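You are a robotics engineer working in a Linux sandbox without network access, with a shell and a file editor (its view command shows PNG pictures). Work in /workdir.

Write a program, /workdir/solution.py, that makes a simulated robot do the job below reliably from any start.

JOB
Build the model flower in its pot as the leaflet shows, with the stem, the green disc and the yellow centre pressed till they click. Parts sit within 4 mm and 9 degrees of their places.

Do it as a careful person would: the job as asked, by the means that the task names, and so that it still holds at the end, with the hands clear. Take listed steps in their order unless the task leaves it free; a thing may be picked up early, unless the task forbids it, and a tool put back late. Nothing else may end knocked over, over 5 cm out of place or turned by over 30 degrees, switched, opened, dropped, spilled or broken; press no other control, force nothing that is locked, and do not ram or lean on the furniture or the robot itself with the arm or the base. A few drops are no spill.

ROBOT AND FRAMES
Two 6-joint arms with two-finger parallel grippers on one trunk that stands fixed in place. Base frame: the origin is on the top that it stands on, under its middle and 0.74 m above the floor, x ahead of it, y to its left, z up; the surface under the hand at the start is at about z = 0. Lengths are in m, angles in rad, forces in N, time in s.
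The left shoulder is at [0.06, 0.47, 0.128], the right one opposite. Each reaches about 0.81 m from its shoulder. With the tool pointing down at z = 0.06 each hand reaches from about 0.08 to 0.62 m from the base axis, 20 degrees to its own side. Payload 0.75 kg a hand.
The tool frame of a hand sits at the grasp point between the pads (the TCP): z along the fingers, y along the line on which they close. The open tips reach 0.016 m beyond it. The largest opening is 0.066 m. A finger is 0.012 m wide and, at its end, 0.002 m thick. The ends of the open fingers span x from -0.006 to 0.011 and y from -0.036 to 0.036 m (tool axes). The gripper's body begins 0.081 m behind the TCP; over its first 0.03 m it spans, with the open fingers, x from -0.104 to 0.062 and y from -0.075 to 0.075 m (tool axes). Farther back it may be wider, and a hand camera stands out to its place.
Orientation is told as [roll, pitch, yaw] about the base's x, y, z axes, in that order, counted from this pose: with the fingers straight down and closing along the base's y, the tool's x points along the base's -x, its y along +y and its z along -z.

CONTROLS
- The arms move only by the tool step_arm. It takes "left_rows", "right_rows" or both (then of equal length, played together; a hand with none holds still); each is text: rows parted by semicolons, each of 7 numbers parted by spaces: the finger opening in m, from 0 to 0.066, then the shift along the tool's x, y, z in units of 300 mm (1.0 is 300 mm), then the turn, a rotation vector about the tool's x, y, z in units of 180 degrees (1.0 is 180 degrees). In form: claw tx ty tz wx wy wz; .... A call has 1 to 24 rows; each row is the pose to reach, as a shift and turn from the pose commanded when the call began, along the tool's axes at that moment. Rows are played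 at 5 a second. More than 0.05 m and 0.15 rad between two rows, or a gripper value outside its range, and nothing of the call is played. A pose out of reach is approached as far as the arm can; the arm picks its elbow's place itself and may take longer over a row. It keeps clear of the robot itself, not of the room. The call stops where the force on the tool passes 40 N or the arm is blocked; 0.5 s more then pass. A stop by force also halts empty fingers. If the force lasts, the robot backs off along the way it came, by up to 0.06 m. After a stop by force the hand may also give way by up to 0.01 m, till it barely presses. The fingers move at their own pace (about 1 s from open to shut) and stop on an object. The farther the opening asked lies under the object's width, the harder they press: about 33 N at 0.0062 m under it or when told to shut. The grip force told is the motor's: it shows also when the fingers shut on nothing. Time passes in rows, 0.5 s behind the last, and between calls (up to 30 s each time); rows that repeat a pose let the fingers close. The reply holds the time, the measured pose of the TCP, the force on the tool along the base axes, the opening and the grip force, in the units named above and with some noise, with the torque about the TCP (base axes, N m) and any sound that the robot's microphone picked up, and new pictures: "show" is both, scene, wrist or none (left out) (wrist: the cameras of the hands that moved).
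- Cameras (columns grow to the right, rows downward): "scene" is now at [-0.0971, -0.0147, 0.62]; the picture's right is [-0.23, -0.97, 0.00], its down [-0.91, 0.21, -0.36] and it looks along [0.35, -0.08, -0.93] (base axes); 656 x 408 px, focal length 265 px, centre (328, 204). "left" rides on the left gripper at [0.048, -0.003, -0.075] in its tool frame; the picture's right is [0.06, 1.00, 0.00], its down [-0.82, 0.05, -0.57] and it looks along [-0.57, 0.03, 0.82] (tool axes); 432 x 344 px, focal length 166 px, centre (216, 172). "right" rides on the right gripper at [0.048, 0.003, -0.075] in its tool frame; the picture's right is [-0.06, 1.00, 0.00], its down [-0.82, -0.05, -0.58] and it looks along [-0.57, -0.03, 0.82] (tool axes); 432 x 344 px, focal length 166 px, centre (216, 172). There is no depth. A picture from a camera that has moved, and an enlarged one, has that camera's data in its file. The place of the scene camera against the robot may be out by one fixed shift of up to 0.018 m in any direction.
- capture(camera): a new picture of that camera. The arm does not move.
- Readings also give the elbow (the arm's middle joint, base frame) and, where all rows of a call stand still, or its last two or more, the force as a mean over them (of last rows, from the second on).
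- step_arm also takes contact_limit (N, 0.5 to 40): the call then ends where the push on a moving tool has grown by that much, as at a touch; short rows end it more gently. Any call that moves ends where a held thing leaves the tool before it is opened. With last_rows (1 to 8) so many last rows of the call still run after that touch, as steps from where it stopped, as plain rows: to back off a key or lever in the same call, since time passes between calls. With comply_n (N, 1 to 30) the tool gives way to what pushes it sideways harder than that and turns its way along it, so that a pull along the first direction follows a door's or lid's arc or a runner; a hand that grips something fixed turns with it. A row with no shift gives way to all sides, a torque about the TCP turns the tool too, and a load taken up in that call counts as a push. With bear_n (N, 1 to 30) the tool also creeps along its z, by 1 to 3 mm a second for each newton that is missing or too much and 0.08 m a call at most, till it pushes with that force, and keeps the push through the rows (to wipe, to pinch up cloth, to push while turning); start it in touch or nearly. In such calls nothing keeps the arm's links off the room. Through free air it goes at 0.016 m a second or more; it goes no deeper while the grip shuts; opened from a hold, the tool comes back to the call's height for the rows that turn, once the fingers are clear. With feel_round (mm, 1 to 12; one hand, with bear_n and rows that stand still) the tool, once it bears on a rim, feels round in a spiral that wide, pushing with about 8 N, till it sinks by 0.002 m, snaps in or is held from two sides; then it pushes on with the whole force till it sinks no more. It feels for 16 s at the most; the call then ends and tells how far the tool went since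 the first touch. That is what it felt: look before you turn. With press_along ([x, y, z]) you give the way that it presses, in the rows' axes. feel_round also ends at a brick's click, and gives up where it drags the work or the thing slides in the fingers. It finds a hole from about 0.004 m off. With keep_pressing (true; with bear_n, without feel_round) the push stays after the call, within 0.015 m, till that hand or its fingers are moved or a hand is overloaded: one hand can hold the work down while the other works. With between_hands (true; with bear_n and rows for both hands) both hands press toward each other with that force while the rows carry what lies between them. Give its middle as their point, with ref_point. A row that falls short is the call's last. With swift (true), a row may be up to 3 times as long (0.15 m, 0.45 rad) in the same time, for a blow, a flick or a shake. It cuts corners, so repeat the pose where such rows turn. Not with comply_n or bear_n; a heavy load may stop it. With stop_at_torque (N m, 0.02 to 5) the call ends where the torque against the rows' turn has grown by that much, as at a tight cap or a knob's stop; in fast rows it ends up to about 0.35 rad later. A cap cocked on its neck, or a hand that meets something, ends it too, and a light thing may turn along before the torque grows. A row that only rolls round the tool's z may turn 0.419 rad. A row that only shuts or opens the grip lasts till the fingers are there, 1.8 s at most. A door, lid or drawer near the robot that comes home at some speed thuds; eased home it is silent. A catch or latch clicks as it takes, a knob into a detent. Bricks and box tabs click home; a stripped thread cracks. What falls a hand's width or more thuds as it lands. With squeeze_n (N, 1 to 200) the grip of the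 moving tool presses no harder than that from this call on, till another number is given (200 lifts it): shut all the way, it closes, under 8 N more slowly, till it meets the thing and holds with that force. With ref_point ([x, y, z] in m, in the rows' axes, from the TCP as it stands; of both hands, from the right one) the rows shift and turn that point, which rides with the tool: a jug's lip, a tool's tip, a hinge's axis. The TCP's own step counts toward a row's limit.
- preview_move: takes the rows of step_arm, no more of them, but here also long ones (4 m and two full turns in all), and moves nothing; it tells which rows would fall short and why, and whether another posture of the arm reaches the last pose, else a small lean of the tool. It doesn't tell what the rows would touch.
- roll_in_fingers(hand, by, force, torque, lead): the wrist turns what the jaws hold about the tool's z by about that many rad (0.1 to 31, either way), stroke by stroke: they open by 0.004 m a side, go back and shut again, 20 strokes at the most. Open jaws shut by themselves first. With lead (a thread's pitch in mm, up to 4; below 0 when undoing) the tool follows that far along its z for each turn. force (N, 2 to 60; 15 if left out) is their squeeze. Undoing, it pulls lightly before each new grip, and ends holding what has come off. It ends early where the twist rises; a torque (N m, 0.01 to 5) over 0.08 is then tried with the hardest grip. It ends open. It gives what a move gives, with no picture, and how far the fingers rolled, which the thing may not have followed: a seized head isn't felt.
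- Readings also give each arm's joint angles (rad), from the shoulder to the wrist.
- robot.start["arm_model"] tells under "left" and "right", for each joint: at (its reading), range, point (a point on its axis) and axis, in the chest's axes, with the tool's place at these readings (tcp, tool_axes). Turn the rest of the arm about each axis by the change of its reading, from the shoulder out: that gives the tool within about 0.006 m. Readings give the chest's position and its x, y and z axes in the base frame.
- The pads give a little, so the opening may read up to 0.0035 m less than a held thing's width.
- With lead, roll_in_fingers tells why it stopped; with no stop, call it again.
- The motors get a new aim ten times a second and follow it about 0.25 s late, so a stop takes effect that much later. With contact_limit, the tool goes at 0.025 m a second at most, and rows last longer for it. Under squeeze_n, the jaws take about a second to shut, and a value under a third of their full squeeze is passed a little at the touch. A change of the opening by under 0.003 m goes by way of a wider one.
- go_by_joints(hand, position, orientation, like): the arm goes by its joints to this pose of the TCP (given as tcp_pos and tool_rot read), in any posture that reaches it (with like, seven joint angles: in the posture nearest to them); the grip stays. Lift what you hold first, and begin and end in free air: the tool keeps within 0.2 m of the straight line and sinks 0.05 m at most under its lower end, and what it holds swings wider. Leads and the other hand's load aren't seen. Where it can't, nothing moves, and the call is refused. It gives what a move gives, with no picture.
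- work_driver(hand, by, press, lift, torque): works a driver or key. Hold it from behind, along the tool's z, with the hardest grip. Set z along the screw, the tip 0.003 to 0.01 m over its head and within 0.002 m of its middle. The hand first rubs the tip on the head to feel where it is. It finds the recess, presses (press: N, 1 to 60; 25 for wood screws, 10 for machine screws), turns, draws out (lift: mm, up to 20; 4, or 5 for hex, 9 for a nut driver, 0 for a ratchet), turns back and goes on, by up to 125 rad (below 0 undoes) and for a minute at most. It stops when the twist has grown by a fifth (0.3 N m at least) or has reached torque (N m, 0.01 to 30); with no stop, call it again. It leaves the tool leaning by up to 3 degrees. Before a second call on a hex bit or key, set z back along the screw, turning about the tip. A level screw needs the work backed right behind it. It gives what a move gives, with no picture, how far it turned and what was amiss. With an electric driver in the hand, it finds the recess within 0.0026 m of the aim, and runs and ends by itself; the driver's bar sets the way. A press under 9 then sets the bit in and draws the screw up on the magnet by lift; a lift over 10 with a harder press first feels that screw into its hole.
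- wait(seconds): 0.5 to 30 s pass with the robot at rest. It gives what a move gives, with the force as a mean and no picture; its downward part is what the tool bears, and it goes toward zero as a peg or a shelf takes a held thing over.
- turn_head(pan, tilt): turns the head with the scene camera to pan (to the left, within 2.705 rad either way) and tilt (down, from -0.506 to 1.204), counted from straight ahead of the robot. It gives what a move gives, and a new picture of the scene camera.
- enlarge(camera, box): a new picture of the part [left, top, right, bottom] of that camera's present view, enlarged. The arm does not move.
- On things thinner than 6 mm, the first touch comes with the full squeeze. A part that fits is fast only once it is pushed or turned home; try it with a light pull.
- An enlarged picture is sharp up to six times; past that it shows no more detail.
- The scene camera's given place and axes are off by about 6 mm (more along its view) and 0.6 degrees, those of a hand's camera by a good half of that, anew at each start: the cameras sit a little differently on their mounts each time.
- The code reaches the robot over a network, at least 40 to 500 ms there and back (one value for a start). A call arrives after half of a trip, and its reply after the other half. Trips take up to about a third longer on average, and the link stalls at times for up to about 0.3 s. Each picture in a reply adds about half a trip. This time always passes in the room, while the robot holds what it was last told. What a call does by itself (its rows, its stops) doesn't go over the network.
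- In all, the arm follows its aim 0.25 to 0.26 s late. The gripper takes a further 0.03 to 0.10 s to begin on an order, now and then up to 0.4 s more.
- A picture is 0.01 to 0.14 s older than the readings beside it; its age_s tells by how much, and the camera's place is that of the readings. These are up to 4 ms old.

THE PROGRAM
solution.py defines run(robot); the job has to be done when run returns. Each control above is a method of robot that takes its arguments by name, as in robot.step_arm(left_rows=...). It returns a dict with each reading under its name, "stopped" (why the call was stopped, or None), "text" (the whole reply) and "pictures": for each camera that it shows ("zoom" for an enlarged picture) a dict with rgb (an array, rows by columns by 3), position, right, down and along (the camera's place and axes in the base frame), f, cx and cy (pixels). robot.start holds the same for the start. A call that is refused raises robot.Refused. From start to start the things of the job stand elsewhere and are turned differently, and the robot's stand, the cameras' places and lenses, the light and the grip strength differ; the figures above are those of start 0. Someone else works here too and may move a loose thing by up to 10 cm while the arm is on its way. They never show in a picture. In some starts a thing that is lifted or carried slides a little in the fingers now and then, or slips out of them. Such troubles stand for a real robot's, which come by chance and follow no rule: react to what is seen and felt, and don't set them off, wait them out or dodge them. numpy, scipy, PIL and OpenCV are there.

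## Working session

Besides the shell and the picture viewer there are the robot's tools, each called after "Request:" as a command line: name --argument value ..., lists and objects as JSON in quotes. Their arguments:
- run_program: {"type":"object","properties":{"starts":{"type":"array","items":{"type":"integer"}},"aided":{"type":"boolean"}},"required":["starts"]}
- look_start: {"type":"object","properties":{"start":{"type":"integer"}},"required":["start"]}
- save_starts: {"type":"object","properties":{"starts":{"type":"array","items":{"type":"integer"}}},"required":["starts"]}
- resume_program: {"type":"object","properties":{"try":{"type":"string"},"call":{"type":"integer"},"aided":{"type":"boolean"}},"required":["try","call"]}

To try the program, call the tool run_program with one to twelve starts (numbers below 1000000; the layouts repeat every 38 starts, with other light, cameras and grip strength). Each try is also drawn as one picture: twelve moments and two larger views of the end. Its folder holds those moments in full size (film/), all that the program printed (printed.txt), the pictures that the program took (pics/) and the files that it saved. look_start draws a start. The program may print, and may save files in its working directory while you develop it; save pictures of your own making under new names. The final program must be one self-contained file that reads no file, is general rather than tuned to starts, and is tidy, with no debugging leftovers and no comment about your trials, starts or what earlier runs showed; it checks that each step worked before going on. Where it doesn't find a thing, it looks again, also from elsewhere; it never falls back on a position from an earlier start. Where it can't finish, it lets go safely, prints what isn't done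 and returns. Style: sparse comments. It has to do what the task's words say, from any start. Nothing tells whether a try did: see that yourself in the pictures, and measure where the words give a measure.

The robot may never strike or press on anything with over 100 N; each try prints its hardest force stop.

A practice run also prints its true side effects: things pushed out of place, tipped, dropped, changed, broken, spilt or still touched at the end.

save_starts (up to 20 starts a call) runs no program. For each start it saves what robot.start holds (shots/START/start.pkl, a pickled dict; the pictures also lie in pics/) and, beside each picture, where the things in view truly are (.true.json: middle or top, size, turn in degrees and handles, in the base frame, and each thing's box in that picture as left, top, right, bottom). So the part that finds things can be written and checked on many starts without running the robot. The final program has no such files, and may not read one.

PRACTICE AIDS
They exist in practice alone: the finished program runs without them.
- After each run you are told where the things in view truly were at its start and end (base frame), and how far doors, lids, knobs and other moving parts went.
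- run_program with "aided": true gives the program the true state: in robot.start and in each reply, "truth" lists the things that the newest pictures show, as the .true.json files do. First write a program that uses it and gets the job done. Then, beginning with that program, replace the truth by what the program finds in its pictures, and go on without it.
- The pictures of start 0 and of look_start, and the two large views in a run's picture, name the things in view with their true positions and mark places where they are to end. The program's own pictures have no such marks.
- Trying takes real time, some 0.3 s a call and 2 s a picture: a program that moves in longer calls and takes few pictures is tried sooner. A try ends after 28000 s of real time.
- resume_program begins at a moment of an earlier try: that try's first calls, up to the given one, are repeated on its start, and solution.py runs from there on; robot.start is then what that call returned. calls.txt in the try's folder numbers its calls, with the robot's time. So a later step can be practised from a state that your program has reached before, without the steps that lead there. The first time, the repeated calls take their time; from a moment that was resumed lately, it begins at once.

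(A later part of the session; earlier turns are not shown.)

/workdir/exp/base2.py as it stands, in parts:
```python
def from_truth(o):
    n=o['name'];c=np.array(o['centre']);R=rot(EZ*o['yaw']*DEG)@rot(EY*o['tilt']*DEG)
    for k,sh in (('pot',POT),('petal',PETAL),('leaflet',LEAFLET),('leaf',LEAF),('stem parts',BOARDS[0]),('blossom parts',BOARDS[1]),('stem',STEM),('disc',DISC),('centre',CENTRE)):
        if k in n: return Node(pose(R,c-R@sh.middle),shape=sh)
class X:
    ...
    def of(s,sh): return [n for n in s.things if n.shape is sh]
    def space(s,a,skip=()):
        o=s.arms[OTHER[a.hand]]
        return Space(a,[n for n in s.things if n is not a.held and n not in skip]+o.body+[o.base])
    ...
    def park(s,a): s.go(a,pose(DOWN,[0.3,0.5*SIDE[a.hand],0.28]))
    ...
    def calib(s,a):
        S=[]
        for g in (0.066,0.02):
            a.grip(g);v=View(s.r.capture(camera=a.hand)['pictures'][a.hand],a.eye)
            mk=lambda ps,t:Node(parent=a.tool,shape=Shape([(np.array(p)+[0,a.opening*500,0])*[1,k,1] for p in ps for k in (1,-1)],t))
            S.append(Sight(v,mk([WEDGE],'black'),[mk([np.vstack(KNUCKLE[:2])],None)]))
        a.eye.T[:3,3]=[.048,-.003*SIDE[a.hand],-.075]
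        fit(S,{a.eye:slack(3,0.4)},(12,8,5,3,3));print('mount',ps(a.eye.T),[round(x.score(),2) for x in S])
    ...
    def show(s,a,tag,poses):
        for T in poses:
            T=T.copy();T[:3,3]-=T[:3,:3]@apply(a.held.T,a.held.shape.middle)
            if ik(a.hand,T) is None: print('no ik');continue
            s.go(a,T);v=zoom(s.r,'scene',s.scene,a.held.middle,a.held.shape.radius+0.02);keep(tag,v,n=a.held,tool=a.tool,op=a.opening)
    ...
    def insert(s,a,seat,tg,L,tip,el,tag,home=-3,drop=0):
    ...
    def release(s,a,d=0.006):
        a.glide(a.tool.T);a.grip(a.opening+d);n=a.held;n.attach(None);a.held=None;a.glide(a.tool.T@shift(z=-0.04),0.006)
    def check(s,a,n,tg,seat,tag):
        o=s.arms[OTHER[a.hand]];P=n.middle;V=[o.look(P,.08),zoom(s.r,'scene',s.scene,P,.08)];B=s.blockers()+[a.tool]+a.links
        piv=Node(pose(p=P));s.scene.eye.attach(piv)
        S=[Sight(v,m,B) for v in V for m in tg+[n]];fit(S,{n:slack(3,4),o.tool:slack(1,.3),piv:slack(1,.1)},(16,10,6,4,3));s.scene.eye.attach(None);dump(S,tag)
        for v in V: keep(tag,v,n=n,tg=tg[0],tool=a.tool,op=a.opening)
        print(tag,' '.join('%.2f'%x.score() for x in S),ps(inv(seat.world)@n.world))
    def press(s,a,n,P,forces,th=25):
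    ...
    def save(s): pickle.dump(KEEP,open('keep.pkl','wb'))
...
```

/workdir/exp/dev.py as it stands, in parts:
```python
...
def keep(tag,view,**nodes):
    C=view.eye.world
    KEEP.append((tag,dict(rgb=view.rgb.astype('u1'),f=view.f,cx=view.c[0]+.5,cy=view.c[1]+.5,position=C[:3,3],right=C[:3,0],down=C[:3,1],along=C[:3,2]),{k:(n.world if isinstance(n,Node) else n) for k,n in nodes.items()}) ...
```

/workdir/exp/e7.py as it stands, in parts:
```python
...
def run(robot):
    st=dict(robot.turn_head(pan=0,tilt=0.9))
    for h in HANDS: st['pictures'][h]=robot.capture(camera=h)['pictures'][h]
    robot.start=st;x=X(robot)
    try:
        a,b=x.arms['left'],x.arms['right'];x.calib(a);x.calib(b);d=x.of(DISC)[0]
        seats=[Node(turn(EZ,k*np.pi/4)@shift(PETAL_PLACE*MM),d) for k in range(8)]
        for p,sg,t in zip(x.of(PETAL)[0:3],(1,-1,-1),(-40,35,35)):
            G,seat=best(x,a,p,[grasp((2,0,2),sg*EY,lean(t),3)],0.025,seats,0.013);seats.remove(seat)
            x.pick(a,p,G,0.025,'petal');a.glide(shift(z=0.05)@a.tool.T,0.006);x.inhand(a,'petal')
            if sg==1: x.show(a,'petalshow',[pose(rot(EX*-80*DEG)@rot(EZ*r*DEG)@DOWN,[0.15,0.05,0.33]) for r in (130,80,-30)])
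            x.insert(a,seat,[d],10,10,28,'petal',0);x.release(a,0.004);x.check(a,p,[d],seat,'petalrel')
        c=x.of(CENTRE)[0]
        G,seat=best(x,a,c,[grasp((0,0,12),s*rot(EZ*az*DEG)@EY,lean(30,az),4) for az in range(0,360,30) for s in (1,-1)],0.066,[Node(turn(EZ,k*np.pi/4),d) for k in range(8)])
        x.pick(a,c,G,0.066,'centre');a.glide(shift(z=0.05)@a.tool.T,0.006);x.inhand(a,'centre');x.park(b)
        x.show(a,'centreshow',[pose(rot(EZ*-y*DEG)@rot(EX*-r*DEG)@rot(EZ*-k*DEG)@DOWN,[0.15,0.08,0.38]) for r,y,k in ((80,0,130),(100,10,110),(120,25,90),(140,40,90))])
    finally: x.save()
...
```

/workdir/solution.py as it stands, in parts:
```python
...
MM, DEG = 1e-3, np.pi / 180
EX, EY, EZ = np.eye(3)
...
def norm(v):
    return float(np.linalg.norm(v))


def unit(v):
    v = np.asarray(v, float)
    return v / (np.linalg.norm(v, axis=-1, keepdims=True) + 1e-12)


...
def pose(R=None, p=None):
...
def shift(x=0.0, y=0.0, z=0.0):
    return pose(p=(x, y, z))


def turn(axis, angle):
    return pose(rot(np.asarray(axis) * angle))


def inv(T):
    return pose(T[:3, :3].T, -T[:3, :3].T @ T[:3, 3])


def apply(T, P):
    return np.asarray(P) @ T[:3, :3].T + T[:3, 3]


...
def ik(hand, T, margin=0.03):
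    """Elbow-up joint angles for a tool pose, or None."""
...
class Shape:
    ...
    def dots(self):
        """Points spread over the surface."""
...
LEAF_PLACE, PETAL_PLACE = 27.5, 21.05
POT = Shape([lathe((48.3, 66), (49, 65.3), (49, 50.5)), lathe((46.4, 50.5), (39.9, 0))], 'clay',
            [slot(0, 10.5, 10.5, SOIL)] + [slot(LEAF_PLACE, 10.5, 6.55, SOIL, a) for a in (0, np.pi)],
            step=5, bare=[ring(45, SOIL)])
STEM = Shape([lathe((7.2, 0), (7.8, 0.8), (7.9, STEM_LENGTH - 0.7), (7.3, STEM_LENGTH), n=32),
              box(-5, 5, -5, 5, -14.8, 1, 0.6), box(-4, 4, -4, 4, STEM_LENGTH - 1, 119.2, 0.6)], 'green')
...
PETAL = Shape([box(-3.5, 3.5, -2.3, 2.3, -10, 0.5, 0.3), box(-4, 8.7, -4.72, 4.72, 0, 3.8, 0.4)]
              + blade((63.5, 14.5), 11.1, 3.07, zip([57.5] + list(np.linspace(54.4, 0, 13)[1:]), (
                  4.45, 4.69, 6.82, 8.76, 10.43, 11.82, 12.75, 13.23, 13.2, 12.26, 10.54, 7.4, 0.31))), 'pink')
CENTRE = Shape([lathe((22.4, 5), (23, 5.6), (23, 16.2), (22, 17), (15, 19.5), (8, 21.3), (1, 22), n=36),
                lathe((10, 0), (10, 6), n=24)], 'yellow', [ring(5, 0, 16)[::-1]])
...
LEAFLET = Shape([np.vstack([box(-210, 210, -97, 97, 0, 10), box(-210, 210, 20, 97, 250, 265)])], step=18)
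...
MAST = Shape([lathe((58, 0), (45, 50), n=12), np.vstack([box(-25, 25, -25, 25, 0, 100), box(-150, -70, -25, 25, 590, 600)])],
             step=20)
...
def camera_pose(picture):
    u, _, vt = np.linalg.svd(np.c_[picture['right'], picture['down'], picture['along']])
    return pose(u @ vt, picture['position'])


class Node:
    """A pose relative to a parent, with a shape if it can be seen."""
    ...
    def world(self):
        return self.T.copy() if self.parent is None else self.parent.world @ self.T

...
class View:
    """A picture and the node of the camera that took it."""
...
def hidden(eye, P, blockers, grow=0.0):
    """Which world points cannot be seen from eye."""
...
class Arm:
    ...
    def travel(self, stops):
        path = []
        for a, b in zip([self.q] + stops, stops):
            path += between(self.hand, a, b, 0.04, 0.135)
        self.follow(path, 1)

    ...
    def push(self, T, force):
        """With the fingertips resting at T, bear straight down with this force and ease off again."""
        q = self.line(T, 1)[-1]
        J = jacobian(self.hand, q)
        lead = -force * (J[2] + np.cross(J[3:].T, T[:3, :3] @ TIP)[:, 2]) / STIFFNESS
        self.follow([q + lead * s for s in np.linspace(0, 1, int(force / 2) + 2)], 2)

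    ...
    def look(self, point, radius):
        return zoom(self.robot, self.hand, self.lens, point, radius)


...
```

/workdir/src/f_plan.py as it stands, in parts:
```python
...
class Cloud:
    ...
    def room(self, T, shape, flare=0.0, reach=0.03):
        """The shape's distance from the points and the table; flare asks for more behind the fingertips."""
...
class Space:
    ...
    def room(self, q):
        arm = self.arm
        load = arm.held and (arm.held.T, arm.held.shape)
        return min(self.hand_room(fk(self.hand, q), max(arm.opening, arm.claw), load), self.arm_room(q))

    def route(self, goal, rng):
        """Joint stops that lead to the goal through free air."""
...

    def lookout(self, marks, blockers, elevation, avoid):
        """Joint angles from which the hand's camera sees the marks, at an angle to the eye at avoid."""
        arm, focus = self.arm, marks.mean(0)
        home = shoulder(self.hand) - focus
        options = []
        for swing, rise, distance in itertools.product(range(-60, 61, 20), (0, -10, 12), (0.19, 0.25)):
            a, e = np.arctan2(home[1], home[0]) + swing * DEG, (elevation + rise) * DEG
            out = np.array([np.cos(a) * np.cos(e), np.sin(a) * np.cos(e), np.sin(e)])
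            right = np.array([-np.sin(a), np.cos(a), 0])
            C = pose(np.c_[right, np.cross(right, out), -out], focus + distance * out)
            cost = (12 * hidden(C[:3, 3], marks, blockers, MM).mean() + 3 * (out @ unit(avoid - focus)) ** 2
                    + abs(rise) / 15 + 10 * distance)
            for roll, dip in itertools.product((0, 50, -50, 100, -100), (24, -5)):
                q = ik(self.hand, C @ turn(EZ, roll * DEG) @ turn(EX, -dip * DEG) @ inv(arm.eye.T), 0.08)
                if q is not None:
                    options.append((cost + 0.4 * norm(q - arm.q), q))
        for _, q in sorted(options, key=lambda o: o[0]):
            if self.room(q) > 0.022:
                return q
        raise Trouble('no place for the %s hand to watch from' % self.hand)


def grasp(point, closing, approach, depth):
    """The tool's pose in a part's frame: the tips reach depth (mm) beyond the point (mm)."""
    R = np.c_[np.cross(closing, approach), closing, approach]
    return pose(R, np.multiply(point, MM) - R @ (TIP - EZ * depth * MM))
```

```bash
cd /workdir && python - <<'E'
s=open('exp/e7.py').read()
i=s.index("        seats=[Node(turn(EZ,k*np.pi/4)@shift(PETAL_PLACE");j=s.index("        c=x.of(CENTRE)")
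s=s[:i]+s[j:]
i=s.index("        x.show(a,'centreshow'");j=s.index("    finally")
s=s[:i]+"""        ps_=[p for p in x.of(PETAL) if p.world[2,3]>0.15]
        x.insert(a,seat,[d]+x.of(STEM),9.5,0,8,'centre',0,drop=-0.003);x.release(a,0.012);x.check(a,c,[d]+x.of(STEM),seat,'centrerel')
        x.press(a,c,apply(seat.world,[0,0,0.022]),(3,7,11,16));x.check(a,c,[d]+x.of(STEM),seat,'centrepressed')
"""+s[j:]
s=s.replace("x.calib(a);x.calib(b);d=","x.park(a);x.park(b);x.things=[n for n in map(from_truth,robot.turn_head(pan=0,tilt=0.9)['truth']) if n]+[Node(shape=MAST)];x.calib(a);x.calib(b);d=")
open('exp/e8.py','w').write(s)
E
cat src/*.py exp/dev.py exp/base2.py exp/e8.py > solution.py
```

```text
(no output)
```

Request:
resume_program --try "020_start7" --call 287 --aided true

```text
start 7: the program ran to its end; ended at 566 s after 75 calls; force stops 0; side effects: none; picture: runs/021_start7/film.png
truly, at the start (base frame, m): weighted flower pot middle [0.288, -0.042, 0.033], turned -107.0 degrees; model petal middle [0.361, 0.259, 0.009], turned -25.0 degrees; model petal middle [0.226, 0.263, 0.009], turned -4.0 degrees; model petal middle [0.282, 0.139, 0.009], turned 12.0 degrees; model petal middle [0.201, 0.069, 0.009], turned 7.0 degrees; model petal middle [0.411, -0.116, 0.003], turned 155.0 degrees; model petal middle [0.129, -0.19, 0.003], turned 34.0 degrees; model petal middle [0.362, -0.287, 0.009], turned 45.0 degrees; model petal middle [0.295, -0.378, 0.009], turned -39.0 degrees; model leaf middle [0.337, 0.368, 0.005], turned -177.0 degrees; model leaf middle [0.446, -0.505, 0.005], turned -69.0 degrees; model stem middle [0.35, 0.106, 0.075], turned -90.0 degrees; slotted blossom disc middle [0.422, -0.195, 0.025], turned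 -99.0 degrees; yellow flower centre middle [0.405, 0.174, 0.017], turned 64.0 degrees; stem parts board middle [0.29, 0.166, 0.012], turned -90.0 degrees; blossom parts board middle [0.33, -0.295, 0.012], turned -90.0 degrees
truly, at the end (base frame, m): weighted flower pot middle [0.287, -0.042, 0.033], turned -106.0 degrees; model petal middle [0.254, -0.13, 0.003], turned -130.0 degrees; model petal middle [0.197, 0.257, 0.016], turned -26.0 degrees; model petal middle [0.433, 0.003, 0.007], turned -30.0 degrees; model petal middle [0.199, 0.07, 0.009], turned 7.0 degrees; model petal middle [0.411, -0.116, 0.003], turned 155.0 degrees; model petal middle [0.129, -0.19, 0.003], turned 34.0 degrees; model petal middle [0.362, -0.287, 0.009], turned 45.0 degrees; model petal middle [0.295, -0.378, 0.009], turned -39.0 degrees; model leaf middle [0.305, 0.018, 0.091], turned 74.0 degrees; model leaf middle [0.446, -0.505, 0.005], turned -69.0 degrees; model stem middle [0.287, -0.042, 0.117], turned -17.0 degrees; slotted blossom disc middle [0.287, -0.042, 0.19], turned -106.0 degrees; yellow flower centre middle [0.287, -0.042, 0.211], turned 112.0 degrees; blossom parts board middle [0.33, -0.295, 0.012], turned -90.0 degrees; stem parts board middle [0.288, 0.167, 0.012], turned -90.0 degrees
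```

```bash
cd /workdir && cut -c1-190 runs/021_start7/printed.txt | grep -v '^ *$'; ls runs/021_start7 | tr '\n' ' '
```

```text
mount [ 48.1  -4.7 -79.4] [-35.1  -0.2  86.5] [0.96, 0.95]
mount [ 51.2   3.7 -79.7] [-35.2  -0.   93.6] [0.96, 0.95]
room (np.float64(0.005168493508798683), np.float64(0.0050936492804118366)) 43
centre 0.98 rel [36.3 -3.1 82.1] [179.2  31.5   0.5] err [ 3.8 -3.   5.9] [-0.5 -0.   0.3]
centre 0.98 rel [15.8 -0.6 40.8] [180.   30.2   0.7] err [ 3.9 -2.1  5.5] [-0.4  0.1  0.6]
centre 0.97 rel [ 4.5  0.3 23.8] [-179.9   29.5   -0.6] err [ 4.  -1.2  5. ] [-0.2  0.1 -0. ]
want [ 3.4  0.  23.9] [180.  30.   0.]
opening 0.045 26.5
centre held 0.97 [ 4.2 -0.1 23.8] [179.8  29.8  -0.9] 0.045
centre held 0.96 [ 4.5  0.1 24.3] [179.7  30.2  -0.1] 0.0445
lock 0.6776683762341106 0.8964750378282348 0.7322346826069955
centreover 0.73 0.00 0.81 0.93 0.90 0.51 0.97 0.00 0.94 [ 3.3  0.7 31.1] [ 2.7  0.8 -0.1] e [-0.5  3.5  1.1] [-1.3  2.5 -0.4] F [-0.2 -4.1 -0.7]
centrehov 0.74 0.00 0.85 0.88 0.92 0.00 0.96 0.00 0.95 [ 1.4 -0.5 12.2] [-0.4 -1.4 -0.4] e [-0.7  3.3  1. ] [-0.9  2.8 -0.3] F [-1.8  7.1 -6.2]
  tip [-0.27  1.46 12.24]
centrehov 0.74 0.00 0.81 0.88 0.92 0.00 0.96 0.00 0.84 [-0.1 -0.5 12. ] [-0.   0.2  0.3] e [-0.7  4.5  1.5] [-0.6  3.  -0.2] F [ 2.8 -4.9  1.1]
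  tip [ 0.54  0.14 12.05]
  read [-0.47 -0.33  2.19]
centredn 0.81 0.00 0.83 0.76 0.91 0.00 0.85 0.70 0.96 [0.5 0.5 2. ] [ 0.3 -0.2 -0.4] e [-0.3  4.2  0.5] [-1.   2.7 -0.2] F [  4.4 -11.    5.4]
centrehome 0.80 0.00 0.88 0.81 0.91 0.00 0.86 0.68 0.93 [ 0.  -0.   1.5] [-0.1 -0.   0.1] e [-0.6  4.2  0.5] [-1.   2.6 -0.2] F [  5.9 -11.4   6.3]
centrerel 0.65 0.00 0.92 0.87 0.91 0.91 [0.2 0.1 1.4] [-0.2 -0.8  0.7]
pre 0.97 rel [ 7.7 -0.8 66.6] [-176.8   24.7   -4.6] err [-0.7  1.7  2.5] [-0.1  3.  -0.1]
   >> 539.0 heard: snap
push 3 F [-4.1  7.9 -2.9] moved [0.3 0.4 4.9] lead [-1.  8. 12. -2. -6. -2.] tau [-0.28  0.25  2.01 -0.07  1.47 -0.  ]
push 7 F [  5.3 -11.9  15.6] moved [ 0.2 -0.2  4.5] lead [-1. 19.  8. -2.  4.  2.] tau [-0.02 -6.94 -7.6   0.04 -3.41 -0.03]
push 11 F [-2.4  7.1  5.9] moved [-0.2  0.1  4.5] lead [-1. 26. 12. -0.  0. -0.] tau [ 0.36 -4.49 -1.59  0.2   0.44  0.01]
push 16 F [ 0.1  1.1 13.6] moved [ 0.3 -0.7  4.5] lead [-1. 37. 12. -1.  9. -1.] tau [ 0.28 -8.03 -5.47 -0.02 -1.38 -0.12]
centrepressed 0.69 0.00 0.91 0.90 0.91 0.91 [0.4 0.  0.3] [-0.7 -0.5  1. ]
calls.txt film film.png keep.pkl o001_centre.jpg o002_centre.jpg o003_centre.jpg o004_centreheld.jpg o005_centreheld.jpg o006_centreover.jpg o007_centreover.jpg o008_centreover.jpg o009_centrehov.jpg o010_centrehov.jpg o011_centrehov.jpg o012_centrehov.jpg o013_centrehov.jpg o014_centrehov.jpg o015_centredn.jpg o016_centredn.jpg o017_centredn.jpg o018_centrehome.jpg o019_centrehome.jpg o020_centrehome.jpg o021_centrerel.jpg o022_centrerel.jpg o023_pre.jpg o024_centrepressed.jpg o025_centrepressed.jpg pics printed.txt solution.py 
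```

View /workdir/runs/021_start7/film.png

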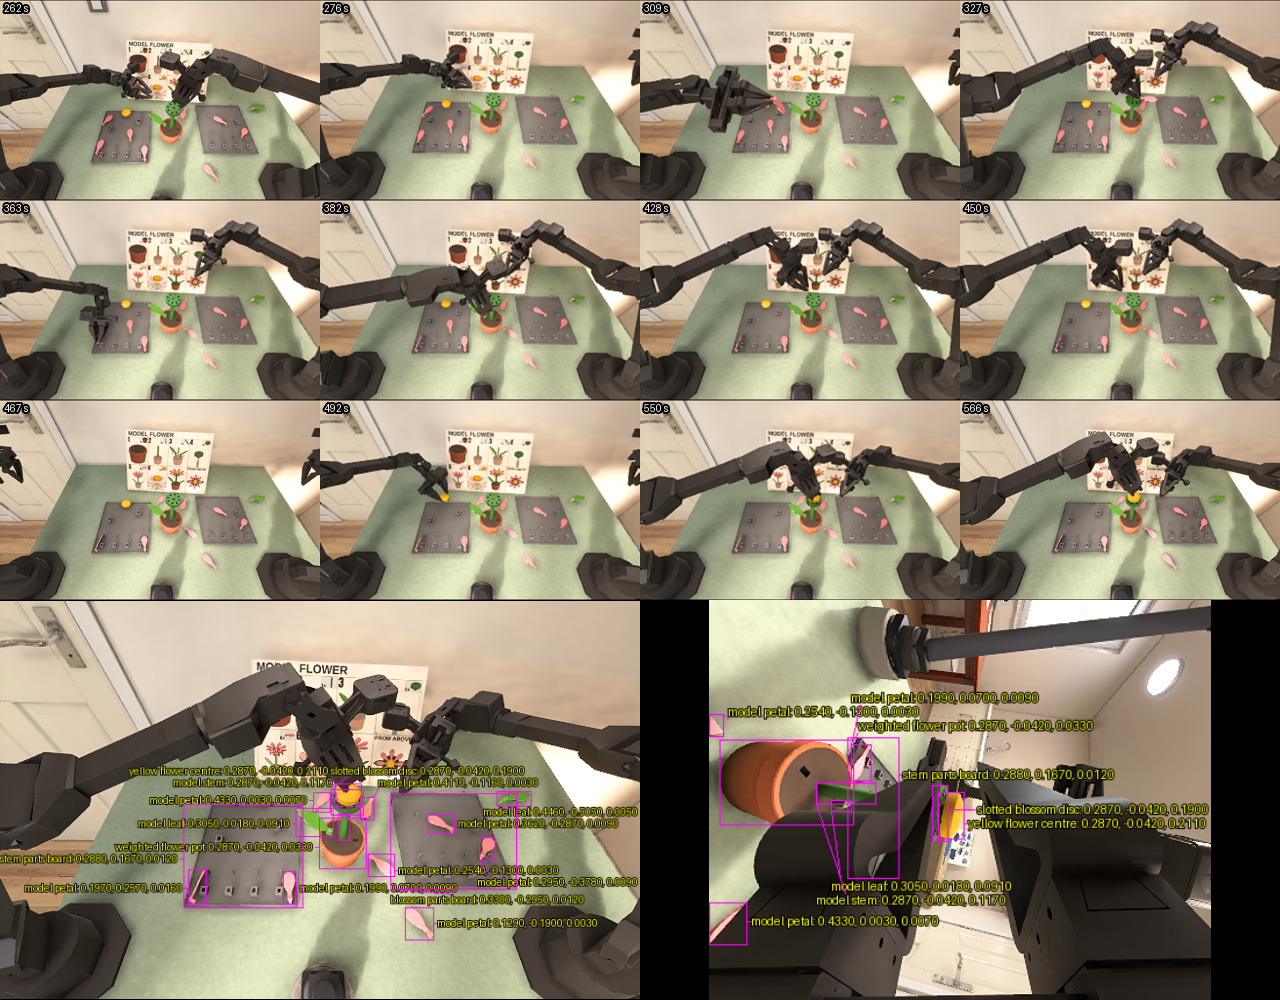

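```bash
cd /workdir && ls runs/020_start7/film | tr '\n' ' '; python - <<'E'
import cv2
im=cv2.imread('runs/020_start7/film.png');cv2.imwrite('tmp/a.png',im[:600])
E
diff <(head -287 runs/020_start7/calls.txt) <(head -287 runs/021_start7/calls.txt) | head
```

```text
00_262s.png 01_269s.png 02_287s.png 03_304s.png 04_322s.png 05_340s.png 06_379s.png 07_399s.png 08_420s.png 09_442s.png 10_467s.png 11_488s.png 199,260c199,260
< 199 328.5 s step_arm
< 200 330.2 s step_arm
< 201 330.6 s enlarge
< 202 331.2 s enlarge
< 203 331.9 s enlarge
< 204 335.9 s step_arm
< 205 336.3 s enlarge
< 206 336.9 s enlarge
< 207 337.5 s enlarge
```

View /workdir/tmp/a.png

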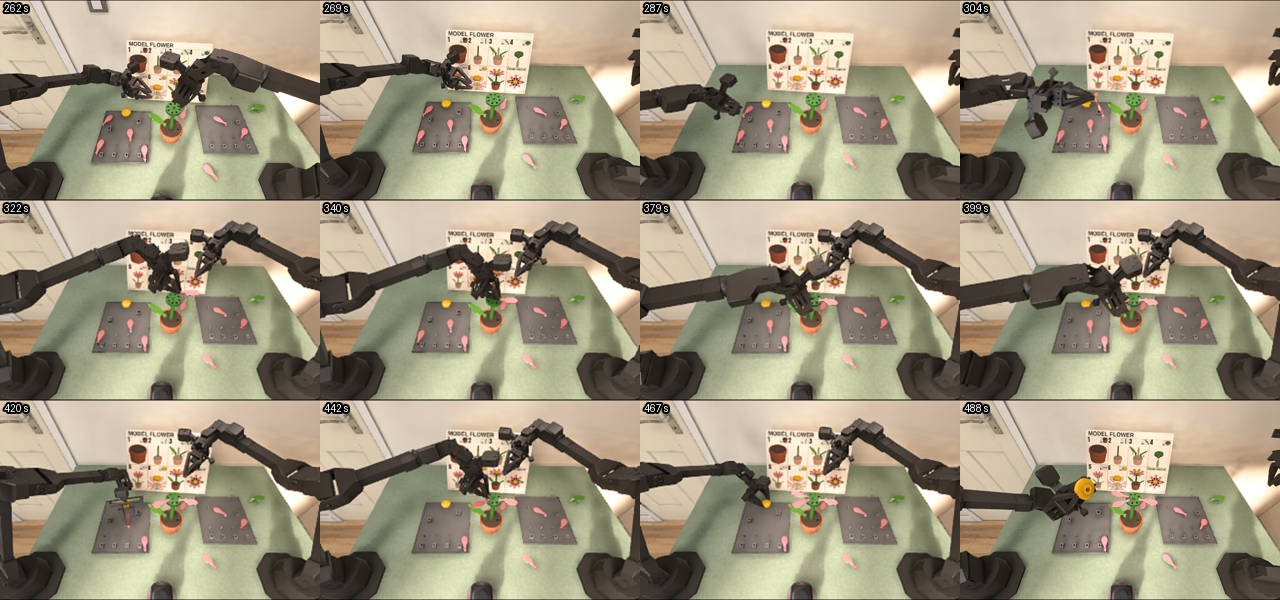

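```bash
cd /workdir
python - <<'E'
s=open('src/f_plan.py').read()
i=s.index("    def lookout(");j=s.index("def grasp(")
s=s[:i]+'''    def lookouts(self, marks, blockers, elevation, distances, avoid):
        """Joint angles, best first, from which the hand's camera sees the marks across the directions to avoid."""
        arm, focus = self.arm, marks.mean(0)
        options = []
        for a, rise, distance in itertools.product(np.arange(0, 360, 20) * DEG, (0, -10, 12, 25), distances):
            e = (elevation + rise) * DEG
            out = np.array([np.cos(a) * np.cos(e), np.sin(a) * np.cos(e), np.sin(e)])
            right = np.array([-np.sin(a), np.cos(a), 0])
            C = pose(np.c_[right, np.cross(right, out), -out], focus + distance * out)
            cost = (12 * hidden(C[:3, 3], marks, blockers, MM).mean() + sum(3 * (out @ d) ** 2 for d in avoid)
                    + abs(rise) / 15 + 10 * distance)
            for roll, dip in itertools.product((0, 50, -50, 100, -100, 180), (24, -5)):
                q = ik(self.hand, C @ turn(EZ, roll * DEG) @ turn(EX, -dip * DEG) @ inv(arm.eye.T), 0.08)
                if q is not None:
                    options.append((cost + 0.4 * norm(q - arm.q), q))
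        return (q for _, q in sorted(options, key=lambda o: o[0]) if self.room(q) > 0.022)


'''+s[j:]
open('src/f_plan.py','w').write(s)
E
cat > exp/e9.py <<'E'
def run(robot):
    x=X(robot)
    try:
        a,b=x.arms['left'],x.arms['right'];x.park(a);x.park(b);x.calib(a);x.calib(b)
        r=robot.turn_head(pan=0,tilt=1.08);p=r['pictures']['scene'];x.scene=View(p,Node(camera_pose(p)))
        tr=r['truth'];x.things=[n for n in map(from_truth,tr) if n]+[Node(shape=MAST)]
        keep('wide',x.scene,truth=tr,q=[a.q,b.q])
        for i in range(4):
            for j in range(4):
                keep('tile',View(robot.enlarge(camera='scene',box=[164*j,102*i,164*j+164,102*i+102])['pictures']['zoom'],x.scene.eye))
        L=[(abs(o['tilt']-(18 if 'petal' in o['name'] else 50)),k,o) for k,o in enumerate(tr) if o['name'] in('model petal','model leaf')]
        for _,k,o in sorted(L,key=lambda l:-l[0])[:4]:
            n=from_truth(o);P=n.middle;h=a if P[1]>0 else b;h.claw=.066
            avoid=[unit(n.world[:3,0]*[1,1,0]),unit(x.scene.eye.world[:3,3]-P)]
            for _ in range(2):
                try:
                    sp=x.space(h);q=next(sp.lookouts(apply(n.world,n.shape.dots[::10])+EZ*.004,[m for m in x.things if m.shape in (POT,LEAFLET,STEM)]+[h.base],45,(.16,.2),avoid))
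                    h.travel(sp.route(q,x.rng));v=h.look(P,.085);keep('insp',v,k=k,tool=h.tool,op=h.opening);avoid.append(unit(h.eye.world[:3,3]-P))
                except (Trouble,StopIteration) as e: print('fail',k,e)
    finally: x.save()
_run=run
def run(robot):
    try: _run(robot)
    except Exception:
        import traceback;print(traceback.format_exc()[-600:])
    print(' '*2600)
E
cat src/*.py exp/dev.py exp/base2.py exp/e9.py > solution.py
```

```text
(no output)
```

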